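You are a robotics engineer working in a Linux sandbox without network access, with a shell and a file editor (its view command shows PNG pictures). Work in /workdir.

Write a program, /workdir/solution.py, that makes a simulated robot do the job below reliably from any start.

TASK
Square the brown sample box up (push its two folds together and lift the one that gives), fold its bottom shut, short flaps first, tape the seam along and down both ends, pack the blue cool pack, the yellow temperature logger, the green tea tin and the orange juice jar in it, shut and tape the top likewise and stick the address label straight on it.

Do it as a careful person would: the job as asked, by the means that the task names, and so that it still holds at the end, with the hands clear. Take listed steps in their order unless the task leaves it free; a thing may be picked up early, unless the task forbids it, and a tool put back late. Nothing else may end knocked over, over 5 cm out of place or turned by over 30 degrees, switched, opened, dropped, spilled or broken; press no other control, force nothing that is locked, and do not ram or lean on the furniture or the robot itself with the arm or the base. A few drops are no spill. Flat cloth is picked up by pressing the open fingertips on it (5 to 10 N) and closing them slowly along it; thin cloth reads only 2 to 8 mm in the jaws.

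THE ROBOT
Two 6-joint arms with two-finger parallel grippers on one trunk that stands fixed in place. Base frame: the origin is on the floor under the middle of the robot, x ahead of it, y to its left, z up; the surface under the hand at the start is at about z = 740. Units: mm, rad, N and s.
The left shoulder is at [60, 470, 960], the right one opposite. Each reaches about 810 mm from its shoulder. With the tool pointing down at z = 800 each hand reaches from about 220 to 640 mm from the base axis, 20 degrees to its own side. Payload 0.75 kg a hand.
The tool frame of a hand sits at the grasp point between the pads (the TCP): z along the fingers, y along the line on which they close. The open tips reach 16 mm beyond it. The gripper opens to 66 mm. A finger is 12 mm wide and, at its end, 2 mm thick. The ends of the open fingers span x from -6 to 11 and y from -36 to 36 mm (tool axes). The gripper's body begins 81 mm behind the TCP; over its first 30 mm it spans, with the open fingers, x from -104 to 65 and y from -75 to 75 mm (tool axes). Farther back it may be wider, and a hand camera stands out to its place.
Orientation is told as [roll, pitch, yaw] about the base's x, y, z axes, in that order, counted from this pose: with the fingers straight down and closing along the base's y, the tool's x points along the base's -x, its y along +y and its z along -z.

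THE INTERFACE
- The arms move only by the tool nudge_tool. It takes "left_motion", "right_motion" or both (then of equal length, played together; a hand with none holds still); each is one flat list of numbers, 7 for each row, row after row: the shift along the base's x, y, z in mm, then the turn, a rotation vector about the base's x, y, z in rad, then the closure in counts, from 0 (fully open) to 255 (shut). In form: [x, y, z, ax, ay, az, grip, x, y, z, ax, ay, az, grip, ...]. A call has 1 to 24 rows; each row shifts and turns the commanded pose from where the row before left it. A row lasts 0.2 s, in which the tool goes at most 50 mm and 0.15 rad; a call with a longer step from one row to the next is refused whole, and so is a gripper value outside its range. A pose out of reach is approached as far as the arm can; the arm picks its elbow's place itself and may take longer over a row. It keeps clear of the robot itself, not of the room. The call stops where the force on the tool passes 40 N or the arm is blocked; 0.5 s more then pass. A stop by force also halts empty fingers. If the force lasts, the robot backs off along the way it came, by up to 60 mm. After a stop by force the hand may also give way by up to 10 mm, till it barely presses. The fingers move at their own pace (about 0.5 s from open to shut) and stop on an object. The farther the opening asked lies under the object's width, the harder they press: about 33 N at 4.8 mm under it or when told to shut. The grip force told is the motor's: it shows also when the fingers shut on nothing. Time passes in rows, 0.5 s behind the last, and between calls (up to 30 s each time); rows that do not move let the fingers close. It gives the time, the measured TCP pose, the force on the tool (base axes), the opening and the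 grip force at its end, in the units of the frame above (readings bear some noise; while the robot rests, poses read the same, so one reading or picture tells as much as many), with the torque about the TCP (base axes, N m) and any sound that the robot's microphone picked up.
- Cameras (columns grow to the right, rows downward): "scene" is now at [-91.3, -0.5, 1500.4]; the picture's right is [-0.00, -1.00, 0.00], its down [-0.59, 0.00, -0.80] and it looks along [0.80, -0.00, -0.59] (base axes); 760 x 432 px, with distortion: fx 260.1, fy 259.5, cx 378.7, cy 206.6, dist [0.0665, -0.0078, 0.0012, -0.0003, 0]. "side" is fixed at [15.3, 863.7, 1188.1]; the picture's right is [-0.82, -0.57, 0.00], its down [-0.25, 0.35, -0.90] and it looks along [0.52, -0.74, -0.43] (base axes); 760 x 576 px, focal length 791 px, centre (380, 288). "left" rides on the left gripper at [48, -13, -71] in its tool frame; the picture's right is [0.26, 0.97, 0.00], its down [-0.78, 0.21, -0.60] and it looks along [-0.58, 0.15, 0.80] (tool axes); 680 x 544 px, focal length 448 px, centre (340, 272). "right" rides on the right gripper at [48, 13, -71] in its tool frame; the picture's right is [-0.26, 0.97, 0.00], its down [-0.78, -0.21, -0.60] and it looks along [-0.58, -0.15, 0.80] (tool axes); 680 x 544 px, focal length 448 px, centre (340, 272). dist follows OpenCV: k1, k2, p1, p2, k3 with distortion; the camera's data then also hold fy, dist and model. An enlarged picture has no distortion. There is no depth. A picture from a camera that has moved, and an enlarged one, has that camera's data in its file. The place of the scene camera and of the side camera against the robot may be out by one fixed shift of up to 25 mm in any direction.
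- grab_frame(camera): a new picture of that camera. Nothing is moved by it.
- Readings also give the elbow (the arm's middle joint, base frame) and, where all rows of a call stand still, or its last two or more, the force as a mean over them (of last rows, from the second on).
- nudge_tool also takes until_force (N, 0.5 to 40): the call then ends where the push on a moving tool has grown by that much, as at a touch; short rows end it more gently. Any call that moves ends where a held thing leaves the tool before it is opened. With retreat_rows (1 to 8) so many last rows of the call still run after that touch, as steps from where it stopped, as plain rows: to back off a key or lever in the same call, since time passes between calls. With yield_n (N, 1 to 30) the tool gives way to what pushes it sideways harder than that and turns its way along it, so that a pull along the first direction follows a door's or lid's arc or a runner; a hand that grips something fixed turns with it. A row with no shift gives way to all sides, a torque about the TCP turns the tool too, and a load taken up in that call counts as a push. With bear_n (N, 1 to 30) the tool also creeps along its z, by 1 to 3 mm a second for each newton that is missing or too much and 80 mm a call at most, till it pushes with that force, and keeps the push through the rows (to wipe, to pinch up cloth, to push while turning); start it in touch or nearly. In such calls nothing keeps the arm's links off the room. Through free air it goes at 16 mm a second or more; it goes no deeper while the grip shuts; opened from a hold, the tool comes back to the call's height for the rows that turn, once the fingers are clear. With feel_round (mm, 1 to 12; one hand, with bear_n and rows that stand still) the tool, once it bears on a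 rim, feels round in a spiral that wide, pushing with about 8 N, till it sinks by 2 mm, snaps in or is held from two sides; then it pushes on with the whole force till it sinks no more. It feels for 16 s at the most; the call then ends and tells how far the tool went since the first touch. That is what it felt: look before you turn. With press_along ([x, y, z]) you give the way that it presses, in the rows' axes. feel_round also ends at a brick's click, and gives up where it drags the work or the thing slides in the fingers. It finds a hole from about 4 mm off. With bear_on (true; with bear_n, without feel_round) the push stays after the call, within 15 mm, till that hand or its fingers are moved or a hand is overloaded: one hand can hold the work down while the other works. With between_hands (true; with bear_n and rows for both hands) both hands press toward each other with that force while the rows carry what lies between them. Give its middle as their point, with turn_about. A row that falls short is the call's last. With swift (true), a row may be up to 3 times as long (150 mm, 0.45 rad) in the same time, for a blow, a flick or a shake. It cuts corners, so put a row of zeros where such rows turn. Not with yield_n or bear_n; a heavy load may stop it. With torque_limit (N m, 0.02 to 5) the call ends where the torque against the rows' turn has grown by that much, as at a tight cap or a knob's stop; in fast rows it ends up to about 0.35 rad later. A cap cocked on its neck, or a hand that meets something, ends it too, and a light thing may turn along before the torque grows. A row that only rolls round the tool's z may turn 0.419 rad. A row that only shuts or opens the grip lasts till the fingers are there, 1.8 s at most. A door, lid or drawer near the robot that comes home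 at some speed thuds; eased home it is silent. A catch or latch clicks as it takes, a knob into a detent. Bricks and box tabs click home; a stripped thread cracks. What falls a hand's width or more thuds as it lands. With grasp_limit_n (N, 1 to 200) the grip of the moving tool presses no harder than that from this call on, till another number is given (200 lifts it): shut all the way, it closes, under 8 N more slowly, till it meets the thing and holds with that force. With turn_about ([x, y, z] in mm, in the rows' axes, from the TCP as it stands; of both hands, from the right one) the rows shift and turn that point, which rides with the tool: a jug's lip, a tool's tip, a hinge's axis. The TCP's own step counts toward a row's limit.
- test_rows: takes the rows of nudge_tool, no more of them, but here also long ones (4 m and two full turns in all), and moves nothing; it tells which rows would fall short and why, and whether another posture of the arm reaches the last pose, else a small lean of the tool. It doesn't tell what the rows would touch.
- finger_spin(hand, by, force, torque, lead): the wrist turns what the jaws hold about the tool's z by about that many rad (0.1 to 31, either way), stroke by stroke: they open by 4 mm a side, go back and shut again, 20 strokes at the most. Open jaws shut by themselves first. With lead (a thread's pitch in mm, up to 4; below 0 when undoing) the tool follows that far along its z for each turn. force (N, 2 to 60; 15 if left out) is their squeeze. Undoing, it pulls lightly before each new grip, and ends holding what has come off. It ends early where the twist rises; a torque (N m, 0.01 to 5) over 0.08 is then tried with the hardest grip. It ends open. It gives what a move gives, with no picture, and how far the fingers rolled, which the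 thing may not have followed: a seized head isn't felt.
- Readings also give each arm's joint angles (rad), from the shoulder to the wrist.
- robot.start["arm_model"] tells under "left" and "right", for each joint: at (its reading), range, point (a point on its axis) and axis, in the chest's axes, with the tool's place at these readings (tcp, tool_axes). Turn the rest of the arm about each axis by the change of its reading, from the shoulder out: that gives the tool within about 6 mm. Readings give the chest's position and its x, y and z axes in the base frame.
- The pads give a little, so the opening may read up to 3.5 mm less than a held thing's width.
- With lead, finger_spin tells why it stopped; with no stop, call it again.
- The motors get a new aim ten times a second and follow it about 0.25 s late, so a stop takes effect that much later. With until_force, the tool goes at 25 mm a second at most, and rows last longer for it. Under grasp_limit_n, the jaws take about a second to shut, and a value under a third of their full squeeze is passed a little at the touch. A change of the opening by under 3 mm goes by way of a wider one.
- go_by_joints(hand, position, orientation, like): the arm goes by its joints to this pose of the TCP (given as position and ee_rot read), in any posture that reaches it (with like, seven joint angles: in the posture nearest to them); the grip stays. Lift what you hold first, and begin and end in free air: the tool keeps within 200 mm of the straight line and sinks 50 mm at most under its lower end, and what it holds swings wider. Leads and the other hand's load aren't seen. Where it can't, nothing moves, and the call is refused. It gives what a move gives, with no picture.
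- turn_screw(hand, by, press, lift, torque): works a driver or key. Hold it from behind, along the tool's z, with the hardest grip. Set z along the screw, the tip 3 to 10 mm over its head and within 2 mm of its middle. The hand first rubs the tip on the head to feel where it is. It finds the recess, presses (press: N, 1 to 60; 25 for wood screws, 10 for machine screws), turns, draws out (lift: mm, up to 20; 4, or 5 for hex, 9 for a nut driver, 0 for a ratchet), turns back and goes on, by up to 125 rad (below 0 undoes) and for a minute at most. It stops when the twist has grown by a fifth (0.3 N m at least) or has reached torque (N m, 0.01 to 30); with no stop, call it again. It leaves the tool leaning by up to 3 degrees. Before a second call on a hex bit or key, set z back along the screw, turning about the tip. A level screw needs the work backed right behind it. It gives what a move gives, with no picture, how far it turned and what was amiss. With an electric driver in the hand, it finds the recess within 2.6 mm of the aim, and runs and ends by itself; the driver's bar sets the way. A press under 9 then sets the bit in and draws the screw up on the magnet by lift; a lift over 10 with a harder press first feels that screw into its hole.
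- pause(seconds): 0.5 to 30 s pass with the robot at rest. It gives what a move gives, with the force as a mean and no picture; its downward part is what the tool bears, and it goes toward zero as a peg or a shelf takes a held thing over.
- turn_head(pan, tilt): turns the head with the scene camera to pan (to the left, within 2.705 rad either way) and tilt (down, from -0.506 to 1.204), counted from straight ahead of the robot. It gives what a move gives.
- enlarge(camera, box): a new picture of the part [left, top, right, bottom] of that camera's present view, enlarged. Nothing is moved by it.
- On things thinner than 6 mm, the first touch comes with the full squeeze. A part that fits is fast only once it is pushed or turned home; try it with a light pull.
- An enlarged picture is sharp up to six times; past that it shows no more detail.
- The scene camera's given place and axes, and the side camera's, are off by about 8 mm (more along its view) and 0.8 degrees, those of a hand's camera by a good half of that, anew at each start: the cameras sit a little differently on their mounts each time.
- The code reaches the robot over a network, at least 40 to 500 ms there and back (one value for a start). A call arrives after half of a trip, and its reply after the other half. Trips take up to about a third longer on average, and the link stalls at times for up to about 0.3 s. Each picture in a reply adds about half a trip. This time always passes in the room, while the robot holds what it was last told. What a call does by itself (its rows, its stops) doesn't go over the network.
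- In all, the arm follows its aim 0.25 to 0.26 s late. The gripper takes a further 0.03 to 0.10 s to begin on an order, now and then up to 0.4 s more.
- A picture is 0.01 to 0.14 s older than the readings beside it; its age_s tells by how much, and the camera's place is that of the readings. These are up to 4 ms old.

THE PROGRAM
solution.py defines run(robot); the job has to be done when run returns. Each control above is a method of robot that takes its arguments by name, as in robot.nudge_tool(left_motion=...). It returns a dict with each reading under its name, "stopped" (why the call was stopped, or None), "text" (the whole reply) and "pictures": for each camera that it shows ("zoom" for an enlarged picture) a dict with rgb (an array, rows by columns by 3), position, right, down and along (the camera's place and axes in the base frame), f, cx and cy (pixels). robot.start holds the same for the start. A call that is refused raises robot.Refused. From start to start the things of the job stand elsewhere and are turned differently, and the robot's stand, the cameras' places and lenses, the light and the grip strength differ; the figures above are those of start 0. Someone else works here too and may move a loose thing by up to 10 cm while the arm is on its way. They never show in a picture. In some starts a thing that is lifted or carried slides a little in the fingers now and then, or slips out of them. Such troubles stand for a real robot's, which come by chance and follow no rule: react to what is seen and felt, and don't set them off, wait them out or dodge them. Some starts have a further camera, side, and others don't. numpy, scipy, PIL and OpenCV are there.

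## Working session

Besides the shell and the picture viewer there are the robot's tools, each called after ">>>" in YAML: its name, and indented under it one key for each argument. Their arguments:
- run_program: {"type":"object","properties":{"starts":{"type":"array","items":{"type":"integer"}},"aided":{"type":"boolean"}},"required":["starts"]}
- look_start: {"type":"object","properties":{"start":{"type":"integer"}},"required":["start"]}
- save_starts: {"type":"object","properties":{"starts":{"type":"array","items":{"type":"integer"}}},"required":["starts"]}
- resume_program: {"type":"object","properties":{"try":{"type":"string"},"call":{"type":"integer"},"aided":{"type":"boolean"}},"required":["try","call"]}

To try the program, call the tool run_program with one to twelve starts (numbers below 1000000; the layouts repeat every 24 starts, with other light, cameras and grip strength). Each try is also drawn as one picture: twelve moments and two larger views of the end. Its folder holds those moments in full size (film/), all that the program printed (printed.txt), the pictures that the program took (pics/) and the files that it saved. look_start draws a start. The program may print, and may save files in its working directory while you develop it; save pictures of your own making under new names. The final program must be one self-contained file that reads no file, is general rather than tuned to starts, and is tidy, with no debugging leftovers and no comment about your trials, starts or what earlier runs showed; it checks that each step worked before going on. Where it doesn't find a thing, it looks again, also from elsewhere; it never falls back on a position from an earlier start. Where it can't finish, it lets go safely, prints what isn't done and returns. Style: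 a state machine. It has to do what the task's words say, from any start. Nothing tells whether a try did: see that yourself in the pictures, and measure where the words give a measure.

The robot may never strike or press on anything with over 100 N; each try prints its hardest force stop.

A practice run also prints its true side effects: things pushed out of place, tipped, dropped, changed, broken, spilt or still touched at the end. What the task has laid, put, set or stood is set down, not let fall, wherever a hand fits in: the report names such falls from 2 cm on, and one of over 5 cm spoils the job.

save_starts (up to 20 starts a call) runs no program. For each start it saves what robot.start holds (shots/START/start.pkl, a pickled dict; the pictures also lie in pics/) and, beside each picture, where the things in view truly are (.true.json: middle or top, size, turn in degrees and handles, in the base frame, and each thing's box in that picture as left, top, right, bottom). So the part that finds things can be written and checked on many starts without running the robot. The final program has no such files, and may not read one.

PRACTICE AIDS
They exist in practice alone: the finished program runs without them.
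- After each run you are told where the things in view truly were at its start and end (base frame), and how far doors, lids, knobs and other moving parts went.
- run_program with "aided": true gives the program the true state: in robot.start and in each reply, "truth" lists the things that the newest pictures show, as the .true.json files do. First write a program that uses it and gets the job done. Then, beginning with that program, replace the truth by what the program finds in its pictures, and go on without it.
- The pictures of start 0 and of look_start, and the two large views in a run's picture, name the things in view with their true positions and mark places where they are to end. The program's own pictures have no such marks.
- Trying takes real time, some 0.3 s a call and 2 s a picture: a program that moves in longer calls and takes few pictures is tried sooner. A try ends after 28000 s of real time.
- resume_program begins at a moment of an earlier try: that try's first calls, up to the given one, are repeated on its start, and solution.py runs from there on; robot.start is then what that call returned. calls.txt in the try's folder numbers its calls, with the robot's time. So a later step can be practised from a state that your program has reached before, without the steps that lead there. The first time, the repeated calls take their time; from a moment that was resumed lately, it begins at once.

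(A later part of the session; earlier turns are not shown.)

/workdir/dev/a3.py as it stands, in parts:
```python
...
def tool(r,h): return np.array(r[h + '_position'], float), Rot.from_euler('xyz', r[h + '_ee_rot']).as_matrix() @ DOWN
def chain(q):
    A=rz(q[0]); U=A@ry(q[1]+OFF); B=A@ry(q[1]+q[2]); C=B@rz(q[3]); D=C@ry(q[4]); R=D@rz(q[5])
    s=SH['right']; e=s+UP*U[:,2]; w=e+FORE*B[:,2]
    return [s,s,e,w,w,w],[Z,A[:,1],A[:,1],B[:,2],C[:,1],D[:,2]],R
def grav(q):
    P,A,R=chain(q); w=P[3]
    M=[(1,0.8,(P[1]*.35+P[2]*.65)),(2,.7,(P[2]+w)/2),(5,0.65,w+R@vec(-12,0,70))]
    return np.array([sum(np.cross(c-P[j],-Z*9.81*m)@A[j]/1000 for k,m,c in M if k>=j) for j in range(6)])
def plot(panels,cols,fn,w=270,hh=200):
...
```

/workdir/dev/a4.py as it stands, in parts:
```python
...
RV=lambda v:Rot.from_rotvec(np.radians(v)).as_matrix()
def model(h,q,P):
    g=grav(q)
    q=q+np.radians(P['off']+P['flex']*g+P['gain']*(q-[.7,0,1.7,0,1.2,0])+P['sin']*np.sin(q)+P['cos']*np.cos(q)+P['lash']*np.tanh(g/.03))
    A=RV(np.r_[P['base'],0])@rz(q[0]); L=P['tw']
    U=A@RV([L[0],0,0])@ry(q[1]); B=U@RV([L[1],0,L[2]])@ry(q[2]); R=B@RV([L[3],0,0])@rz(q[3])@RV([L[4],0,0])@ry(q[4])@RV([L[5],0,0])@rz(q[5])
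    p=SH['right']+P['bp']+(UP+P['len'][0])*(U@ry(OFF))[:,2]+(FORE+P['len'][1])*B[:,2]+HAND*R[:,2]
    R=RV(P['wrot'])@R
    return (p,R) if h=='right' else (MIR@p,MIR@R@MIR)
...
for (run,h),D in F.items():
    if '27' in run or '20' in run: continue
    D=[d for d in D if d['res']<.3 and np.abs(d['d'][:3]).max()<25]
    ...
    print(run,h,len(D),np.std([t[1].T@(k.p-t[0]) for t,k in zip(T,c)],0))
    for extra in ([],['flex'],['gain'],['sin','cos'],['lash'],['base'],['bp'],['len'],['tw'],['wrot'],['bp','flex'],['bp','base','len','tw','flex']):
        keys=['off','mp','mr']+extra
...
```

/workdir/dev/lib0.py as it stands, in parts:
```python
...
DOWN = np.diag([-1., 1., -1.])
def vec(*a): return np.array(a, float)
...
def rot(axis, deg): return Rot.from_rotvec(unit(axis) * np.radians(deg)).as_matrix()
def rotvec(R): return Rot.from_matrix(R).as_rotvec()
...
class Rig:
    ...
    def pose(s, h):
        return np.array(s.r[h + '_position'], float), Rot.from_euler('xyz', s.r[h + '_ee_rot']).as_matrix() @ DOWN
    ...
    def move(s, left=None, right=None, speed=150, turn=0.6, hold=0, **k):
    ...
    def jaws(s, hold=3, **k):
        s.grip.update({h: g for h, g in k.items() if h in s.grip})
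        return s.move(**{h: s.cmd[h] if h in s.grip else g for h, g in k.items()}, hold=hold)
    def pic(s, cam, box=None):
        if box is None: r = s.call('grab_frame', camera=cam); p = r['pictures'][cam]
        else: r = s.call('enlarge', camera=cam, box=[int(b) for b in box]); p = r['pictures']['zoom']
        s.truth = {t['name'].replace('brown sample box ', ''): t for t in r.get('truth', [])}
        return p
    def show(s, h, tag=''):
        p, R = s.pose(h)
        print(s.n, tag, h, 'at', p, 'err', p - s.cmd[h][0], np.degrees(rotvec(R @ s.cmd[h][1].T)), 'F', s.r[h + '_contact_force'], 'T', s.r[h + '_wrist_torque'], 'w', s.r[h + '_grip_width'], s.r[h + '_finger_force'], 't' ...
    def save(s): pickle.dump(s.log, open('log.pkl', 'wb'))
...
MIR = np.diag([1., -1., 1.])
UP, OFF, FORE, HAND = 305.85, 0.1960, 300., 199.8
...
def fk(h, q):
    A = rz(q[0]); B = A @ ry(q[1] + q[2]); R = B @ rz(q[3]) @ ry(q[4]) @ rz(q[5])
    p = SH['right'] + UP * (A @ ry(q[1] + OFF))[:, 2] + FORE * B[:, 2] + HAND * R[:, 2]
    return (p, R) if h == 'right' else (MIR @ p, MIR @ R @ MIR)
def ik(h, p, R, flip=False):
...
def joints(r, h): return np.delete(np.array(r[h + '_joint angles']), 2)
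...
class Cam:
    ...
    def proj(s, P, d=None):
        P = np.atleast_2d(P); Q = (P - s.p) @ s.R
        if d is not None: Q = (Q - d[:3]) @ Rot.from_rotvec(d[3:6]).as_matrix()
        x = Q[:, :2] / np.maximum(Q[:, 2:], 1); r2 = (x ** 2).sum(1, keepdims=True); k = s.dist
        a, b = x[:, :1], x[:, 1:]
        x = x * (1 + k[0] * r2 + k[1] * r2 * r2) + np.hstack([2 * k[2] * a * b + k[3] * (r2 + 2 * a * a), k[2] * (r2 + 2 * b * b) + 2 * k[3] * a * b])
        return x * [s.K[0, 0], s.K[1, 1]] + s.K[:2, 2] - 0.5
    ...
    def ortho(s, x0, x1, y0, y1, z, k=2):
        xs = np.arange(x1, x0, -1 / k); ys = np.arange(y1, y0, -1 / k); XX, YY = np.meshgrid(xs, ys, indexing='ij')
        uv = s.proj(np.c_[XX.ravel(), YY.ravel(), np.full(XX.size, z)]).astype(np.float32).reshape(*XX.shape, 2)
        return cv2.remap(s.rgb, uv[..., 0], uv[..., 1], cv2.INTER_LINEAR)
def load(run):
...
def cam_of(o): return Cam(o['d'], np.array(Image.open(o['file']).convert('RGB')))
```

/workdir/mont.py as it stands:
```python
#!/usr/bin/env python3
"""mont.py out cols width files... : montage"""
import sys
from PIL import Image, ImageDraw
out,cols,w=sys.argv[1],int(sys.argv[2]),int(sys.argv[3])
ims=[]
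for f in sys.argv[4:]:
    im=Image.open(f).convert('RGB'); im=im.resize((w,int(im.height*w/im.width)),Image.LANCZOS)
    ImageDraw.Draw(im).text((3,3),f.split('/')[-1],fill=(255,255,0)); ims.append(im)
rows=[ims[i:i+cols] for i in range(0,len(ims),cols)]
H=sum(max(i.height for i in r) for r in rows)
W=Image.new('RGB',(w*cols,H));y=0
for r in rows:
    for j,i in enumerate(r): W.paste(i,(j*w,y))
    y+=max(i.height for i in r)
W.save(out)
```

View /workdir/v/m.png

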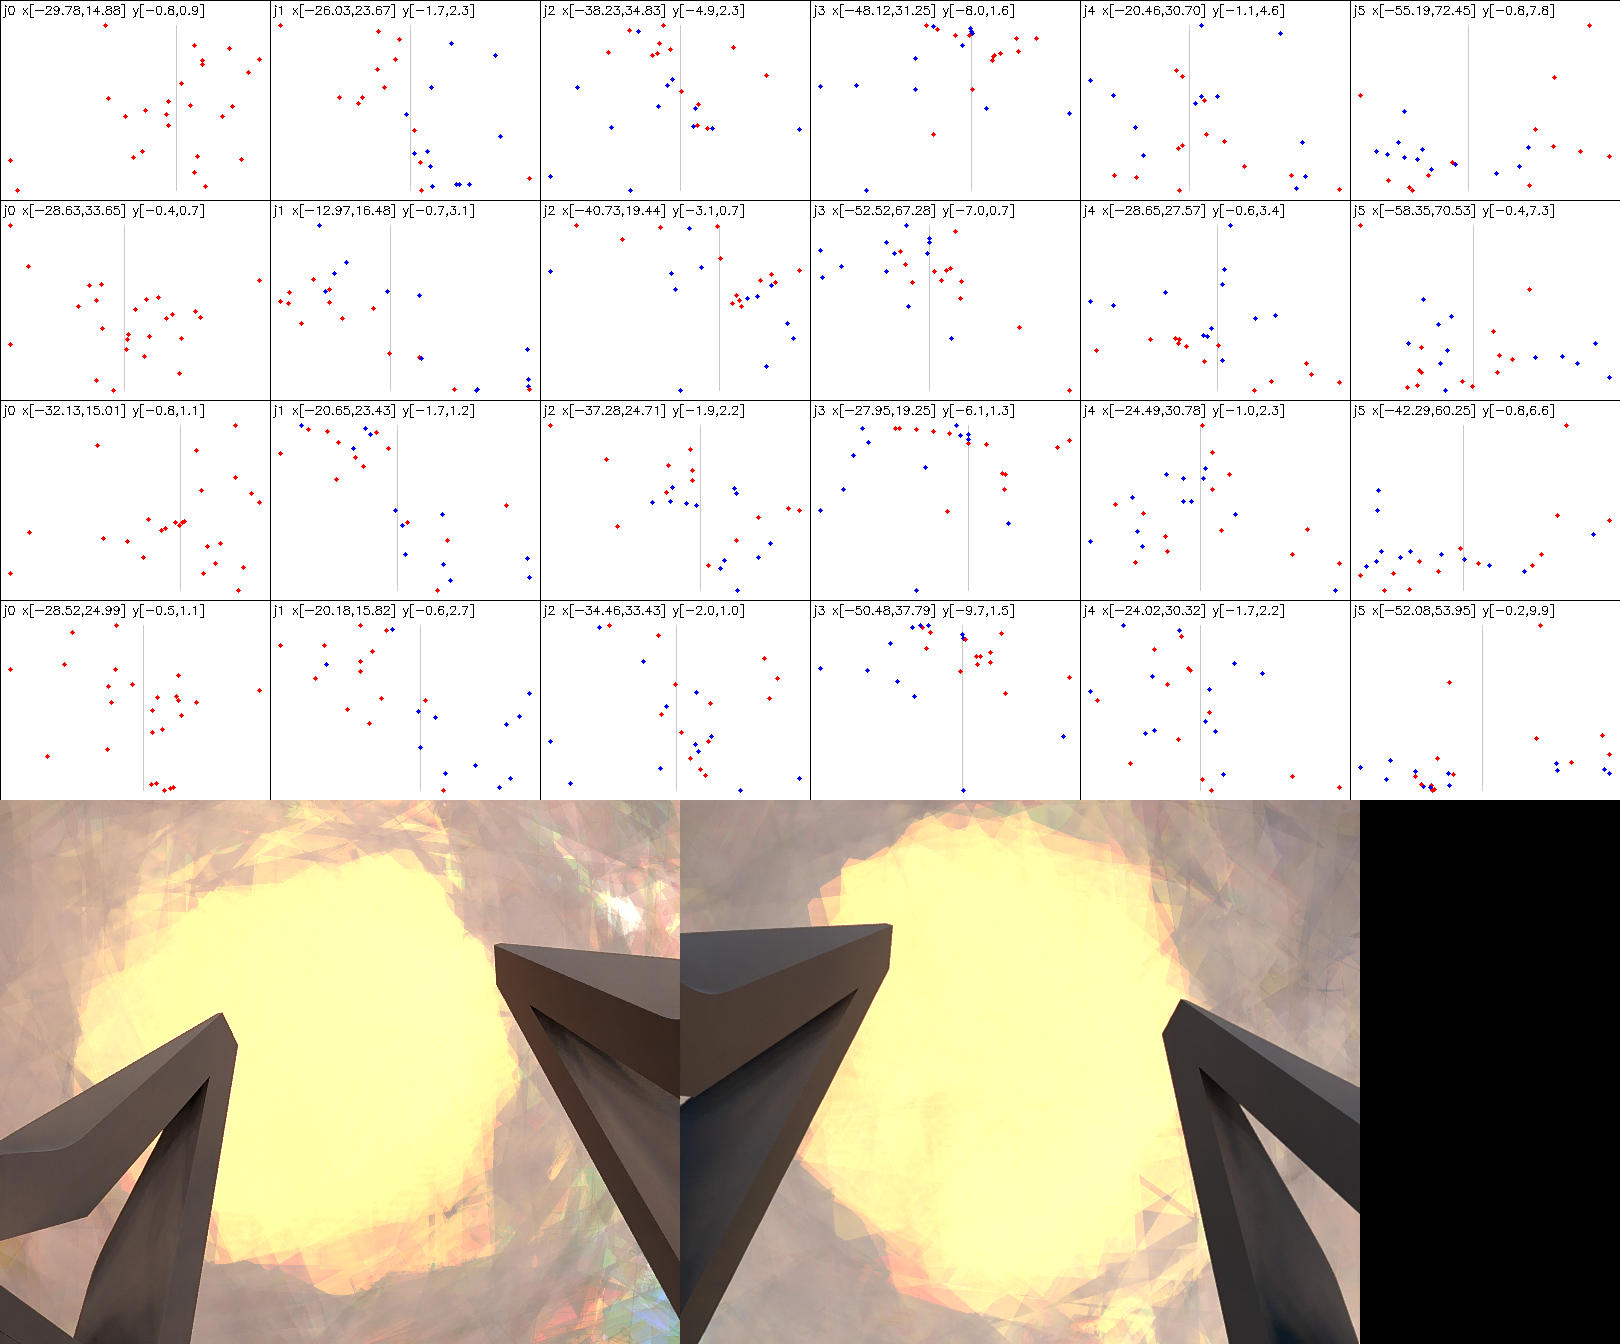

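```bash
cd /workdir; cat > dev/a5.py <<'E'
import sys; sys.path.insert(0,'dev')
from a3 import *
np.set_printoptions(precision=2)
def jac(q):
    P,A,R=chain(q); p=P[3]+HAND*R[:,2]
    return np.array([np.r_[np.cross(a,p-o)/1000,a] for o,a in zip(P,A)]).T
pan=[]
for run,st in (('005_start3',3),):
    L=pickle.load(open(f'runs/{run}/log.pkl','rb')); s=pickle.load(open(f'shots/{st}/start.pkl','rb'))
    for h in('right',):
        p,R=tool(s,h); D=[]
        for n,name,k,r,_ in L:
            if h+'_motion' in k:
                rows=np.reshape(k[h+'_motion'],(-1,7)); Q=[ik(h,p,R)]
                for w in rows:
                    p=p+w[:3]; R=Rot.from_rotvec(w[3:6]).as_matrix()@R; Q.append(ik(h,p,R))
                pm,Rm=tool(r,h); q=(ik(h,pm,Rm)+joints(r,h))/2
                tau=jac(q).T@np.r_[r[h+'_contact_force'],r[h+'_wrist_torque']]
                print(np.round(pm-p,1),np.round(np.degrees(rotvec(Rm@R.T)),1),'z',R[2,2].round(1),'dq',np.degrees(q-Q[-1]).round(1),'tau',tau,'g',grav(q)[3:5],q[4].round(1))
E
python3 dev/a5.py
cat > dev/a6.py <<'E'
import sys; sys.path.insert(0,'dev')
src=open('dev/a4.py').read()
src=src.replace("if '27' in run or '20' in run: continue","if run!='005_start3': continue").replace("for extra in ([],","for extra in (['bp','base'],) or ([],")+"        CAL[h]=(P,mp,mR)\n"
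CAL={}; exec(src); pickle.dump(CAL,open('v/cal3.pkl','wb')); print(CAL)
L,PP=load('runs/004_start3'); P,mp,mR=CAL['right']; ims=[]
for i,z in ((0,793),(1,793),(5,793),(4,793),(2,788),(0,742),(4,742)):
    c=cam_of(PP[i]); q=ik('right',c.p-c.R@mR.T@mp,c.R@mR.T); p,R=model('right',q,P); c.p=p+R@(mp+P['mp']); c.R=R@RV(P['mr'])@mR
    im=np.clip(c.ortho(260,600,-310,-160,z,3)*1.4,0,255).astype(np.uint8)
    for x in range(260,600,20): cv2.line(im,(0,(600-x)*3),(450,(600-x)*3),(0,150,0)); cv2.putText(im,str(x),(0,(600-x)*3),0,.4,(255,255,255))
    for y in range(-300,-160,20): cv2.line(im,((-160-y)*3,0),((-160-y)*3,1020),(0,150,0)); cv2.putText(im,str(y),((-160-y)*3,12),0,.4,(255,255,255))
    ims.append(im)
Image.fromarray(np.hstack([np.vstack([ims[1][:510],ims[2][:510]]),ims[0],ims[4],ims[6]])).save('v/m.png')
E
python3 dev/a6.py | sed 's/array//g' | tr -d '\n' | tr -s ' ' | cut -c1-1500
```

```text
[1.4 1.5 8.9] [1.1 0.4 0.1] z -1.0 dq [-0.5  0.6 -2.1  1.1  2.1 -0.7] tau [ 0.04  0.15 -1.01  0.04 -0.91  0.04] g [-0.01  0.07] 1.6
[-2.6 -4.3  7.6] [ 0.4  0.7 -1. ] z -0.8 dq [-0.5 -1.4  1.1  0.8  0.4  0.6] tau [ 0.72  0.44  2.64 -0.58  1.85  0.03] g [-0.23  0.01] 1.3
[-2.1 -0.5  2.6] [-2.2  0.5 -1. ] z -0.6 dq [ 0.7 -0.3 -1.3 -4.8  1.   5.1] tau [ 0.74  0.47  2.52 -0.31  1.8   0.02] g [-0.19  0.17] 0.8
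[ 0.1 -1.   5.2] [ 0.4  1.2 -1.6] z -0.7 dq [-0.5 -0.8  0.9  1.3 -0.3  1.3] tau [ 1.26  0.41  1.92 -0.15  1.99 -0.  ] g [-0.29 -0.01] 1.8
[-3.1 -0.5  4.7] [-0.4  0.5 -0.8] z -0.6 dq [ 0.1 -1.6  2.3  0.1 -0.7  0.4] tau [ 2.65  0.59  2.14 -0.3   2.85 -0.01] g [-0.34 -0.  ] 1.6
[-0.6 -0.9  1.7] [-1.3 -0.6 -0.7] z -0.8 dq [ 0.5  0.8 -2.2 -1.9  2.1  1.2] tau [-0.1   1.35  2.92 -0.07  2.68  0.  ] g [0.02 0.22] 1.2
[-0.8 -1.5  5.1] [-0.  -0.1 -1.4] z -0.8 dq [ 0.  -1.6  2.  -0.2 -1.1  0.9] tau [ 1.34  1.61  3.03 -0.36  2.89  0.  ] g [-0.2   0.09] 1.6
[-0.7 -2.   3.4] [-2.2 -0.2 -0.7] z -0.8 dq [ 0.5  1.9 -4.9 -2.2  4.6  1.5] tau [ 0.06  2.47  3.43  0.    2.85 -0.  ] g [0.   0.17] 1.2
[  3.7   2.6 -13.8] [-2.8  0.3 -1.5] z -0.8 dq [ 0.5  2.3 -2.3 -3.2  2.1  3.3] tau [-0.14 -0.16 -2.56  0.04 -1.81 -0.01] g [0.01 0.24] 0.9
[-3.8 -1.4  6.3] [ 0.4  0.8 -1.2] z -0.8 dq [-0.2 -1.6  2.   1.  -0.6  0.8] tau [ 1.34  1.13  3.07 -0.31  2.52  0.03] g [-0.21  0.  ] 1.6
[  1.1  -0.3 -10.6] [-3.3  0.7 -1.1] z -0.6 dq [ 0.7  1.2 -1.4 -8.   2.6  7.8] tau [-0.47  1.27  0.06 -0.07 -0.08 -0.01] g [-0.01  0.3 ] 0.4
[-3.  -1.   4.3] [-1.2 -0.3 -1.3] z -0.6 dq [ 0.9 -1.  -0.1 -3.5 -0.7  4.2] tau [ 1.03  0.21  2.03 -0.34  1.14 -0.05] g [-0.17  0.14] 0.7
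[ 0.4 -1.   6.7] [ 0.2 -0.3 -0.6] z -1.0 dq [ 0.  -0.4 -0.5 -0.3  0.5  0.7] tau [ 0.37  1.33  3.21  0.06  2.81 -0.02] g [0.03 0.11] 1.5
[-0.1  1.2 -3.7] [-0.6  2.7 -0.1] z -1.0 dq [-0.5  2.  -2.2  1.4  2.8 -0.3] tau [-0.45  0.01 -2.13  0.05 -1.79 -0.  ] g [-0.13  0.04] 1.3
[ 0.3 -0.3 -3.4] [-0.4  2.2  0.2] z -0.9 dq [-0.4  1.5 -1.2  0.8  1.9  0.1] tau [-0.98 -0.11 -2.36  0.25 -1.64  0.  ] g [-0.24  0.  ] 1.4
[-0.7 -1.9  4.9] [-1.4 -0.1 -0.9] z -0.6 dq [ 0.3 -0.8 -0.3 -2.2  0.1  2.4] tau [ 1.42  0.84  2.56 -0.52  2.23 -0.  ] g [-0.28  0.07] 1.2
[-1.  -2.2 -9.6] [-1.3  1.6 -1.5] z -0.5 dq [ 0.1  0.1  1.3 -0.  -1.1  1.2] tau [-1.6   1.03 -0.99  0.15 -1.29  0.03] g [-0.29 -0.07] 1.1
[ 0.7 -1.9  3.4] [-2.1 -0.4 -0.8] z -0.8 dq [ 0.4  1.6 -4.3 -2.   4.3  1. ] tau [-0.76  1.48  2.82 -0.1   2.43 -0.01] g [0.06 0.21] 1.1
[-2.  -0.9  6.3] [-0.6  0.2 -1.8] z -0.6 dq [ 0.1 -1.6  1.5 -0.2 -1.1  1.7] tau [ 1.52  0.24  2.11 -0.58  1.77  0.01] g [-0.32 -0.01] 1.5
[-0.4  1.5 -1.3] [ 0.2  1.9 -0.9] z -0.6 dq [-0.1  0.6  0.1  1.   0.3  1.1] tau [-0.85  0.57 -1.37  0.29 -1.38 -0.02] g [-0.32 -0.11] 1.4
[-2.4 -4.3  6.2] [-0.4  0.1 -1.2] z -0.5 dq [-0.1 -1.7  1.2 -0.5 -0.6  1.4] tau [ 0.85  0.47  1.92 -0.58  1.12 -0.03] g [-0.27 -0.03] 1.0
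[-2.2 -4.4  7.4] [ 0.8  1.6 -1.1] z -0.9 dq [-0.8 -1.1  1.   1.6  0.8  0.3] tau [ 1.01  0.93  2.62 -0.26  1.71 -0.01] g [-0.22  0.02] 1.4
[-0.7 -0.8 -6.3] [-1.   3.2 -0.4] z -1.0 dq [-0.6  2.2 -2.1  1.5  3.  -0. ] tau [-0.18 -0.08 -1.61  0.13 -1.38  0.03] g [-0.13  0.04] 1.4
[ 0.4  1.7 -2.3] [-0.2  0.8  0.5] z -1.0 dq [-0.   0.8 -0.6  0.4  0.5 -0.6] tau [-0.06  0.69 -0.23  0.02 -0.7   0.01] g [0.05 0.05] 1.6
[2.3 0.5 9.9] [ 1.2 -0.  -0.1] z -1.0 dq [-0.8  0.4 -2.2  1.2  1.9 -0.8] tau [ 0.09 -0.44 -2.19  0.12 -1.2   0.03] g [-0.01  0.08] 1.6
005_start3 right 21 [0.35 0.38 0.29] ['bp', 'base'] pos 0.58 ang 0.12 005_start3 left 22 [0.52 0.41 0.35] ['bp', 'base'] pos 0.57 ang 0.18 {'right': ({'off': ([-0.34, 0.32, -0.17, 1.64, 0.02, 1.84]), 'mp': ([ 5.05, -2.68, -11.56]), 'mr': ([0.01, 0.24, 0.08]), 'flex': ([0., 0., 0., 0., 0., 0.]), 'gain': ([0., 0., 0., 0., 0., 0.]), 'sin': ([0., 0., 0., 0., 0., 0.]), 'cos': ([0., 0., 0., 0., 0., 0.]), 'lash': ([0., 0., 0., 0., 0., 0.]), 'base': ([ 0.12, -0.34]), 'bp': ([-0.42, -2.27, -0.3 ]), 'len': ([0., 0.]), 'tw': ([0., 0., 0., 0., 0., 0.]), 'wrot': ([0., 0., 0.])}, ([ 47.87, 12.88, -71.25]), ([[-0.26, -0.78, -0.58], [ 0.97, -0.2 , -0.15], [ 0. , -0.6 , 0.8 ]])), 'left': ({'off': ([ 0.85, -0.49, 0.32, -2.12, 0.98, 5.44]), 'mp': ([-1.81, -3.14, -5.76]), 'mr': ([ 0.06, -0.4 , -0.12]), 'flex': ([0., 0., 0., 0., 0., 0.]), 'gain': ([0., 0., 0., 0., 0., 0.]), 'sin': ([0., 0., 0., 0., 0., 0.]), 'cos': ([0., 0., 0., 0., 0., 0.]), 'lash': ([0., 0., 0., 0., 0., 0.]), 'base': ([-0.53, -0.05]), 'bp': ([5.51, 1.88, 0.22]), 'len': ([0., 0.]), 'tw': ([0., 0., 0., 0., 0., 0.]), 'wrot': ([0., 0., 0.])}, ([ 47.98, -12.27, -71.01]), ([[ 0.26, -0.78, -0.58], [ 0.97, 0.2 , 0.15], [ 0. , -0.6 , 0.8 ]]))}
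```

View /workdir/v/m.png

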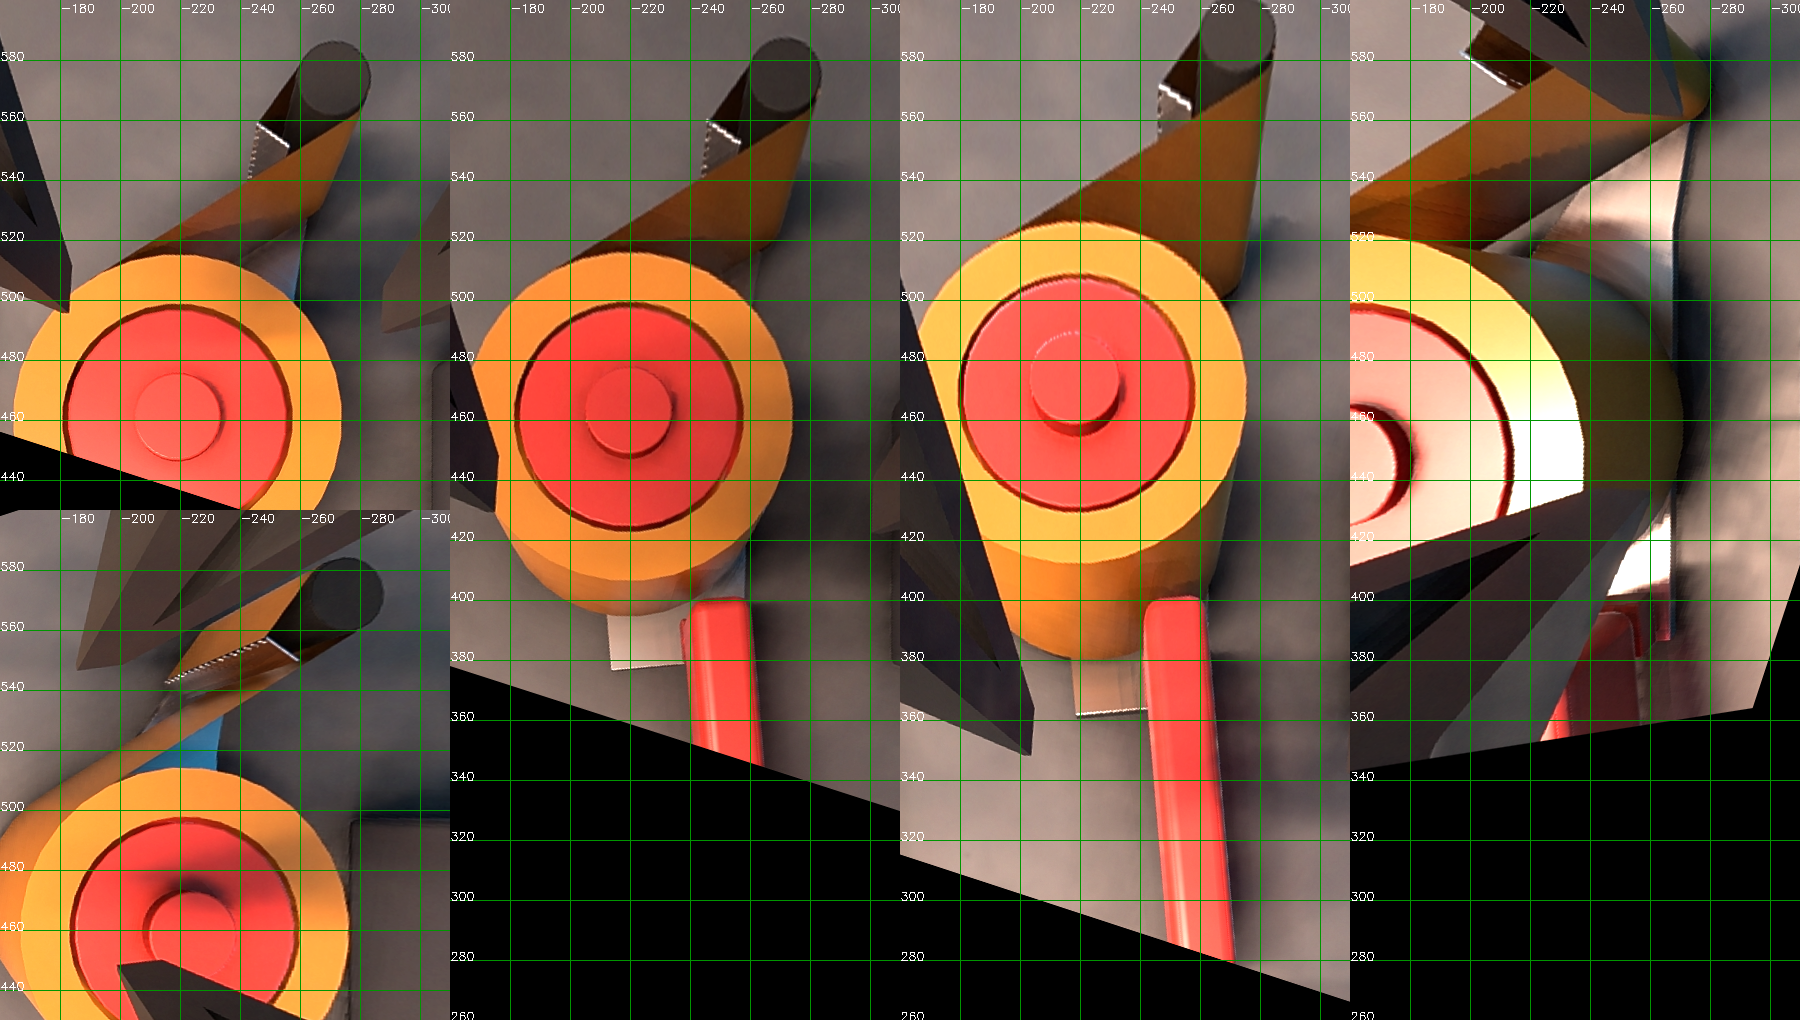

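```bash
cd /workdir
cat > dev/e3.py <<'E'
def main(g):
    g.move(left=(vec(350,150,900),DOWN),right=(vec(350,-300,1000),DOWN))
    for c in (0,60,120,180,230,255):
        g.jaws(left=c,hold=5); g.show('left',c); g.pic('left')
    g.move(left=(vec(350,350,1000),DOWN),right=(vec(350,0,900),DOWN))
    for c in (0,60,120,180,230,255):
        g.jaws(right=c,hold=5); g.pic('right')
    P={'right':(vec(400,-50,900),rot(X,45)@rot(Z,45)@DOWN),'left':(vec(400,350,900),rot(X,-10)@DOWN)}
    g.move(**P)
    q0={h:ik(h,*P[h]) for h in P}; out=[]
    for j in range(6):
        for a in [1,2,3,4,3.5,3,2.5,2,1.5,1,0,-1,-2,-1.5,-1,-.5,0]:
            q={h:q0[h]+np.eye(6)[j]*np.radians(a) for h in P}
            r=g.move(**{h:fk(h,q[h]) for h in P})
            out.append([np.degrees((ik(h,*g.pose(h))+joints(r,h))/2-q[h]) for h in P])
    pickle.dump(out,open('servo.pkl','wb'))
E
cat dev/base0.py dev/kin0.py dev/e3.py > solution.py
```

```text
(no output)
```

>>> run_program:
  starts: [3]
  aided: true

```text
start 3: the program ran to its end; ended at 141 s after 129 calls; force stops 0; side effects: none; picture: runs/006_start3/film.png
truly, at the start (base frame, mm): brown sample box middle [415.0, 170.0, 742.0], turned -90.0 degrees; blue cool pack middle [585.0, 454.0, 752.0], turned 176.0 degrees; brown sample box inside top [370.0, 170.0, 828.0], turned -90.0 degrees; yellow temperature logger middle [416.0, 466.0, 750.0], turned -163.0 degrees; green tea tin middle [301.0, 328.0, 760.0], turned 100.0 degrees; orange juice jar middle [407.0, 358.0, 770.0], turned 14.0 degrees; address label middle [410.0, -390.0, 815.0], turned -90.0 degrees; brown sample box back bottom flap middle [321.0, 0.0, 752.0], turned to 0.0 degrees (shut 90.0, open 0.0); brown sample box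 back wall middle [415.0, 0.0, 752.0], turned to 178.0 degrees (shut 90.0, open 0.0); brown sample box back top flap middle [509.0, 0.0, 752.0], turned to 0.0 degrees (shut 90.0, open 0.0); brown sample box front bottom flap middle [321.0, 170.0, 742.0], turned to 0.0 degrees (shut 90.0, open 0.0); brown sample box left bottom flap middle [325.0, 205.0, 749.0], turned to 0.0 degrees (shut 90.0, open 0.0); brown sample box left wall middle [415.0, 205.0, 749.0], turned to 2.0 degrees (shut 90.0, open 0.0); red tape gun middle [424.0, -233.0, 769.0], turned 5.0 degrees; brown sample box front top flap middle [509.0, 170.0, 742.0], turned to 0.0 degrees (shut 90.0, open 0.0); brown sample box left top flap middle [505.0, 205.0, 749.0], turned to 0.0 degrees (shut 90.0, open 0.0)
truly, at the end (base frame, mm): brown sample box middle [415.0, 170.0, 742.0], turned -90.0 degrees; blue cool pack middle [585.0, 454.0, 752.0], turned 176.0 degrees; brown sample box inside top [370.0, 170.0, 828.0], turned -90.0 degrees; yellow temperature logger middle [416.0, 466.0, 750.0], turned -163.0 degrees; green tea tin middle [301.0, 328.0, 760.0], turned 100.0 degrees; orange juice jar middle [407.0, 358.0, 770.0], turned 14.0 degrees; address label middle [410.0, -390.0, 815.0], turned -90.0 degrees; brown sample box back wall middle [415.0, 0.0, 752.0], turned to 178.0 degrees (shut 90.0, open 0.0); brown sample box back bottom flap middle [321.0, 0.0, 752.0], turned to 0.0 degrees (shut 90.0, open 0.0); brown sample box back top flap middle [509.0, 0.0, 752.0], turned to 0.0 degrees (shut 90.0, open 0.0); brown sample box left wall middle [415.0, 205.0, 749.0], turned to 2.0 degrees (shut 90.0, open 0.0); brown sample box left bottom flap middle [325.0, 205.0, 749.0], turned to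 0.0 degrees (shut 90.0, open 0.0); red tape gun middle [424.0, -233.0, 769.0], turned 5.0 degrees; brown sample box left top flap middle [505.0, 205.0, 749.0], turned to 0.0 degrees (shut 90.0, open 0.0); brown sample box front bottom flap middle [321.0, 170.0, 742.0], turned to 0.0 degrees (shut 90.0, open 0.0); brown sample box front top flap middle [509.0, 170.0, 742.0], turned to 0.0 degrees (shut 90.0, open 0.0)
truly, parts that move: brown sample box back bottom flap turns from 90 (shut) to 0 (open) degrees: 0 at the start, 0 to 0 on the way, 0 at the end; brown sample box back wall turns from 90 (shut) to 0 (open) degrees: 178 at the start, 178 to 178 on the way, 178 at the end; brown sample box back top flap turns from 90 (shut) to 0 (open) degrees: 0 at the start, 0 to 0 on the way, 0 at the end; brown sample box front bottom flap turns from 90 (shut) to 0 (open) degrees: 0 at the start, 0 to 0 on the way, 0 at the end; brown sample box left bottom flap turns from 90 (shut) to 0 (open) degrees: 0 at the start, 0 to 0 on the way, 0 at the end; brown sample box left wall turns from 90 (shut) to 0 (open) degrees: 2 at the start, 2 to 2 on the way, 2 at the end; brown sample box front top flap turns from 90 (shut) to 0 (open) degrees: 0 at the start, 0 to 0 on the way, 0 at the end; brown sample box left top flap turns from 90 (shut) to 0 (open) degrees: 0 at the start, 0 to 0 on the way, 0 at the end
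2 0 left at [346.2 154.3 902.6] err [-3.8  4.3  2.6] [ 0.4 -0.  -0.2] F [-3.5, 4.9, 0.0] T [0.08, 0.15, 0.01] w 66.0 0.2 t 4.9
4 60 left at [346.7 153.7 902.9] err [-3.3  3.7  2.9] [ 0.5 -0.4 -0.3] F [-3.0, 4.1, -1.0] T [-0.01, 0.04, -0.03] w 49.7 0.1 t 7.5
6 120 left at [346.9 152.6 902.7] err [-3.1  2.6  2.7] [ 0.3 -0.4 -0.2] F [-1.2, 0.4, 1.3] T [0.14, 0.09, 0.01] w 35.1 0.0 t 10.1
8 180 left at [347.  152.6 902.6] err [-3.   2.6  2.6] [ 0.3 -0.4 -0.2] F [-2.8, 1.6, 0.8] T [-0.05, -0.01, 0.0] w 19.0 0.1 t 12.5
10 230 left at [347.2 152.4 902.6] err [-2.8  2.4  2.6] [ 0.3 -0.4 -0.2] F [-2.7, 3.6, 0.4] T [-0.1, -0.05, 0.01] w 6.0 0.0 t 15.1
12 255 left at [347.3 152.3 902.6] err [-2.7  2.3  2.6] [ 0.3 -0.4 -0.2] F [-2.7, 2.9, -0.4] T [-0.11, -0.1, 0.02] w 0.0 26.0 t 17.6
real 90.58252930641174 sim 140.9 calls 129
```

```bash
cd /workdir; cat > dev/a7.py <<'E'
import sys; sys.path.insert(0,'dev')
from a3 import *
o=np.array(pickle.load(open('runs/006_start3/servo.pkl','rb'))).reshape(6,17,2,6)
np.set_printoptions(precision=1,formatter={'float':lambda x:'%4.1f'%x})
print('   ',vec(1,2,3,4,3.5,3,2.5,2,1.5,1,0,-1,-2,-1.5,-1,-.5,0))
for h in (0,1):
    for j in range(6): print(h,j,o[j,:,h,j],' mean all',o[j,:,h].mean(0),'sd',o[j,:,h].std(0))
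L,P=load('runs/006_start3')
ims=[]
for i in (0,2,4,6,8,10):
    c=cam_of(P[i]); im=(255*(c.rgb[90:330,130:570]/255.)**.5).astype(np.uint8); ims.append(im); print(P[i]['r'][P[i]['cam']+'_grip_width'],end=' ')
Image.fromarray(np.vstack([np.hstack(ims[:3]),np.hstack(ims[3:])])).save('v/m.png')
E
python3 dev/a7.py
```

```text
    [ 1.0  2.0  3.0  4.0  3.5  3.0  2.5  2.0  1.5  1.0  0.0 -1.0 -2.0 -1.5 -1.0 -0.5  0.0]
0 0 [-0.5 -0.7 -0.5 -0.7 -0.2 -0.2 -0.4 -0.2 -0.2 -0.3 -0.3 -0.2 -0.1 -0.4 -0.5 -0.6 -0.5]  mean all [-0.4  0.5 -0.0  0.9  1.2 -0.4] sd [ 0.2  0.1  0.1  0.2  0.1  0.2]
0 1 [-0.6 -0.9 -0.9 -0.9 -0.4  0.1  0.6  1.1  1.3  1.4  1.4  1.3  1.6  1.0  0.5  0.0 -0.5]  mean all [-0.4  0.4  0.2  0.9  1.3 -0.4] sd [ 0.0  0.9  0.0  0.2  0.1  0.2]
0 2 [-0.2 -0.3 -0.4 -0.2  0.4  0.4  0.7  0.3  0.7  0.2  0.5  0.2  0.4 -0.1 -0.5 -0.2 -0.5]  mean all [-0.4 -0.4  0.1  0.8  1.3 -0.4] sd [ 0.0  0.1  0.4  0.2  0.1  0.2]
0 3 [ 0.5  0.5  0.7  0.2  0.7  1.2  1.0  1.4  0.9  1.3  1.6  1.4  1.3  0.9  0.4  0.6  1.1]  mean all [-0.4 -0.3 -0.0  0.9  1.1 -0.4] sd [ 0.0  0.0  0.1  0.4  0.1  0.2]
0 4 [ 1.1  0.5  0.9  1.1  1.6  1.6  1.5  1.8  1.6  1.6  1.2  1.8  1.8  1.2  1.1  1.1  1.2]  mean all [-0.3 -0.2  0.0  0.7  1.3 -0.2] sd [ 0.0  0.0  0.0  0.2  0.4  0.3]
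0 5 [-0.5 -0.5 -0.8 -1.0 -0.6 -0.1  0.4  0.3  0.2 -0.0  0.1  0.2 -0.0 -0.4 -0.9 -0.9 -0.9]  mean all [-0.4 -0.2  0.1  0.8  1.2 -0.3] sd [ 0.0  0.0  0.1  0.2  0.1  0.5]
1 0 [ 0.0 -0.2 -0.0 -0.1  0.1  0.3  0.0  0.2  0.2  0.4  0.4  0.3  0.3 -0.2  0.1  0.1 -0.1]  mean all [ 0.1 -0.9  0.7 -0.1 -0.3  0.1] sd [ 0.2  0.1  0.1  0.1  0.1  0.2]
1 1 [-1.3 -1.4 -1.4 -1.6 -1.1 -0.6 -0.1  0.5  0.8  0.8  0.7  0.8  0.8  0.3 -0.2 -0.7 -1.2]  mean all [ 0.1 -0.3  0.8 -0.1 -0.3  0.1] sd [ 0.0  0.9  0.0  0.1  0.1  0.1]
1 2 [ 0.6  0.5  0.2  0.3  0.9  1.3  1.0  1.3  1.3  1.2  1.2  0.9  1.2  0.6  0.5  0.5  0.4]  mean all [ 0.1 -1.1  0.8 -0.0 -0.3  0.1] sd [ 0.0  0.1  0.4  0.1  0.1  0.1]
1 3 [-0.2 -0.2 -0.4 -0.3  0.1 -0.1  0.3  0.0  0.5  0.1  0.4 -0.0  0.2 -0.1 -0.5 -0.2 -0.5]  mean all [ 0.1 -0.8  0.6 -0.0 -0.2  0.1] sd [ 0.1  0.0  0.1  0.3  0.1  0.1]
1 4 [-0.4 -0.7 -0.7 -0.9 -0.3  0.1 -0.1 -0.3  0.2 -0.1  0.2 -0.0  0.1 -0.2 -0.7 -0.7 -0.6]  mean all [ 0.1 -0.7  0.7 -0.1 -0.3  0.1] sd [ 0.0  0.0  0.0  0.1  0.3  0.1]
1 5 [-0.3  0.3 -0.2 -0.8 -0.2  0.6  0.5  0.4  0.3  0.7  0.3  0.5  0.2  0.3 -0.2 -0.2 -0.2]  mean all [ 0.2 -0.6  0.7 -0.1 -0.2  0.1] sd [ 0.1  0.0  0.1  0.1  0.1  0.4]
66.0 35.1 6.0 65.8 35.1 6.0 
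```

View /workdir/v/m.png

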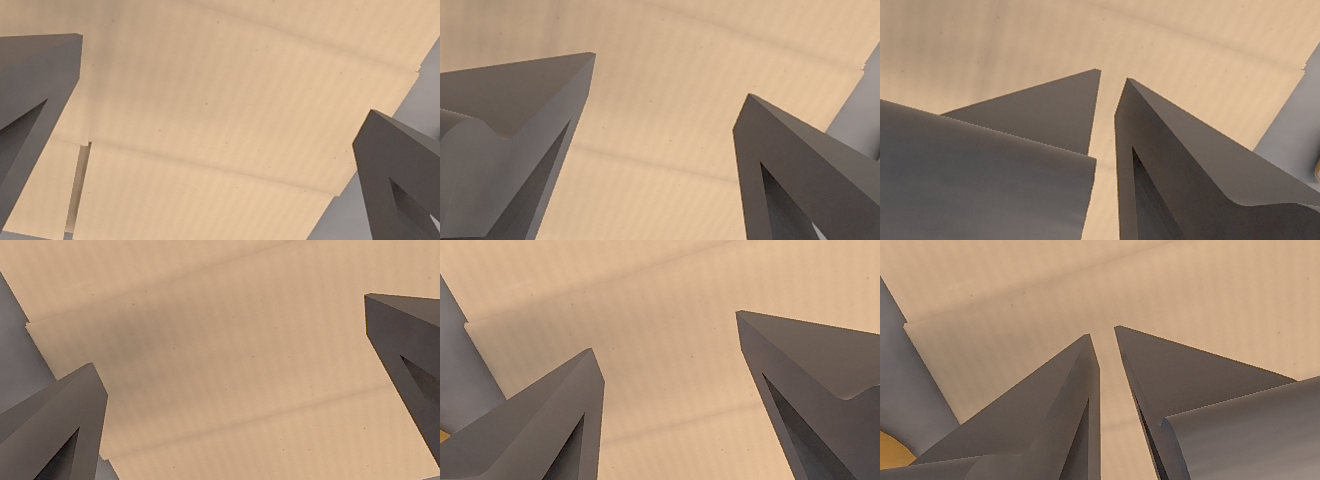

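```bash
cd /workdir; cat > dev/a8.py <<'E'
import sys; sys.path.insert(0,'dev')
from a3 import *
np.set_printoptions(precision=2)
CAL=pickle.load(open('v/cal3.pkl','rb')); RV=lambda v:Rot.from_rotvec(np.radians(v)).as_matrix()
L,P=load('runs/006_start3'); V=[]
for i in (0,1,2,6,7,8):
    o=P[i];h=o['cam'];c=cam_of(o);Pp,mp,mR=CAL[h]; c.p=mp+Pp['mp']; c.R=RV(Pp['mr'])@mR
    g=cv2.resize(c.rgb[...,0],None,fx=3,fy=3,interpolation=cv2.INTER_CUBIC); m=g<105
    sd=(ndi.distance_transform_edt(~m)-ndi.distance_transform_edt(m))/3
    V.append((h,c,sd,o['r'][h+'_grip_width']))
def pts(x,s,w):
    A,B,B2,C,D=vec(x[0],x[1],-4),vec(x[2],x[3],16),vec(x[2],x[4],16),vec(x[5],x[4],16),vec(x[6],x[4],-14)
    u=np.linspace(.1,.9,10)[:,None]
    return (np.r_[A+(B-A)*u,B2+(C-B2)*u,C+(D-C)*u,(B+(B2-B)*u)[3:7]]+[0,w/2,0])*[1,s,1]
def res(x):
    o=[]
    for h,c,sd,w in V:
        t=x[7:10] if h=='left' else x[10:13]
        for s in(1,-1):
            u=c.proj(pts(x,s,w)-t)*3+1; o.append(ndi.map_coordinates(sd,[u[:,1],u[:,0]],order=1))
    return np.r_[np.ravel(o),x[7:]/10]
x=np.r_[-8,6,-3,2,0,8,10,np.zeros(6)]
for f in (10,3,.7): x=least_squares(res,x,loss='cauchy',f_scale=f,diff_step=None).x
print(x,np.median(abs(res(x))))
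ims=[]
for h,c,sd,w in V:
    im=c.rgb.copy()
    for s in(1,-1):
        for u in c.proj(pts(x,s,w)-(x[7:10] if h=='left' else x[10:13])): cv2.circle(im,tuple(np.int32(u.round())),1,(0,255,0),-1)
    ims.append(im[90:330,130:570])
Image.fromarray(np.vstack([np.hstack(ims[:3]),np.hstack(ims[3:])])).save('v/m.png')
E
python3 dev/a8.py
```

```text
[-8.14  1.71 -1.32 -0.16 -0.14  8.89 20.14 -0.02  0.17 -0.03  0.02 -1.15  1.19] 0.4102291567777553
```

View /workdir/v/m.png

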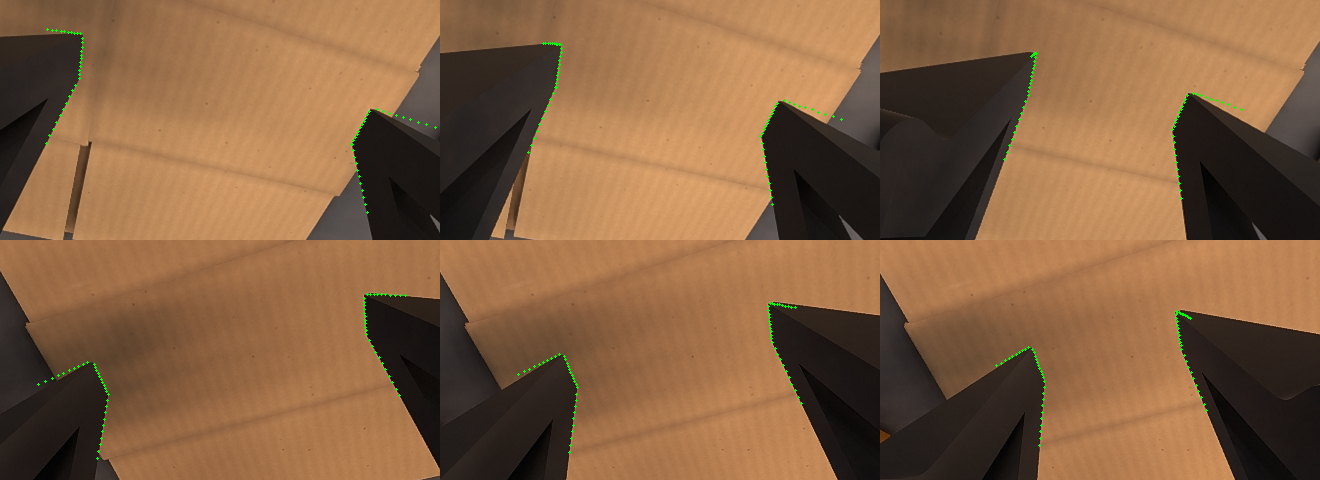

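```bash
cd /workdir; cat > dev/a9.py <<'E'
import sys; sys.path.insert(0,'dev')
from a3 import *
np.set_printoptions(precision=2)
def jac(q):
    P,A,R=chain(q); p=P[3]+HAND*R[:,2]
    return np.array([np.r_[np.cross(a,p-o),a] for o,a in zip(P,A)]).T
D=[]
for run,st in (('005_start3',3),('005_start20',20)):
    L=pickle.load(open(f'runs/{run}/log.pkl','rb')); s=pickle.load(open(f'shots/{st}/start.pkl','rb'))
    for h in('right','left'):
        p,R=tool(s,h); lag=np.zeros(6); M=MIR if h=='left' else np.eye(3)
        for n,name,k,r,_ in L:
            if h+'_motion' in k:
                rows=np.reshape(k[h+'_motion'],(-1,7)); q=ik(h,p,R)
                for w in rows:
                    p=p+w[:3]; R=Rot.from_rotvec(w[3:6]).as_matrix()@R; q2=ik(h,p,R); lag=np.clip(lag+np.degrees(q2-q)/[.2,1.15,.35,.3,.3,.4],-1,1); q=q2
                pm,Rm=tool(r,h)
                D.append((q,lag,M@(pm-p),np.degrees(rotvec(M@Rm@R.T@M))))
def pred(x,q,lag):
    P,A,R=chain(q); J=jac(q); t=np.cross(R@vec(x[0],0,1),-Z)
    sag=np.array([0,x[1]*grav(q)[1]/5,x[2]*grav(q)[2]/3,x[3]*t@A[3],x[4]*t@A[4],x[5]*t@A[5]])
    f=-lag*x[6:12]
    return np.r_[J[:3]@np.radians(f+sag*x[12]),J[3:]@(f+sag)]
res=lambda x:np.ravel([(pred(x,q,l)-np.r_[a,b])/[1.5,1.5,1.5,.25,.25,.25] for q,l,a,b in D])
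s=least_squares(res,np.r_[-.2,0,0,3,3,3,.2,1.1,.3,.3,.3,.3,0.],loss='soft_l1'); print(s.x,(res(s.x).reshape(-1,6)*[1.5,1.5,1.5,.25,.25,.25]).std(0), np.std([np.r_[a,b] for q,l,a,b in D],0))
E
python3 dev/a9.py
```

```text
[37819.83     0.72     0.58     0.       0.      -0.       0.16     1.01     0.37     0.26     0.17     0.15     0.35] [1.44 1.89 4.62 0.65 0.52 0.49] [2.48 2.41 7.72 1.12 0.88 0.5 ]
```

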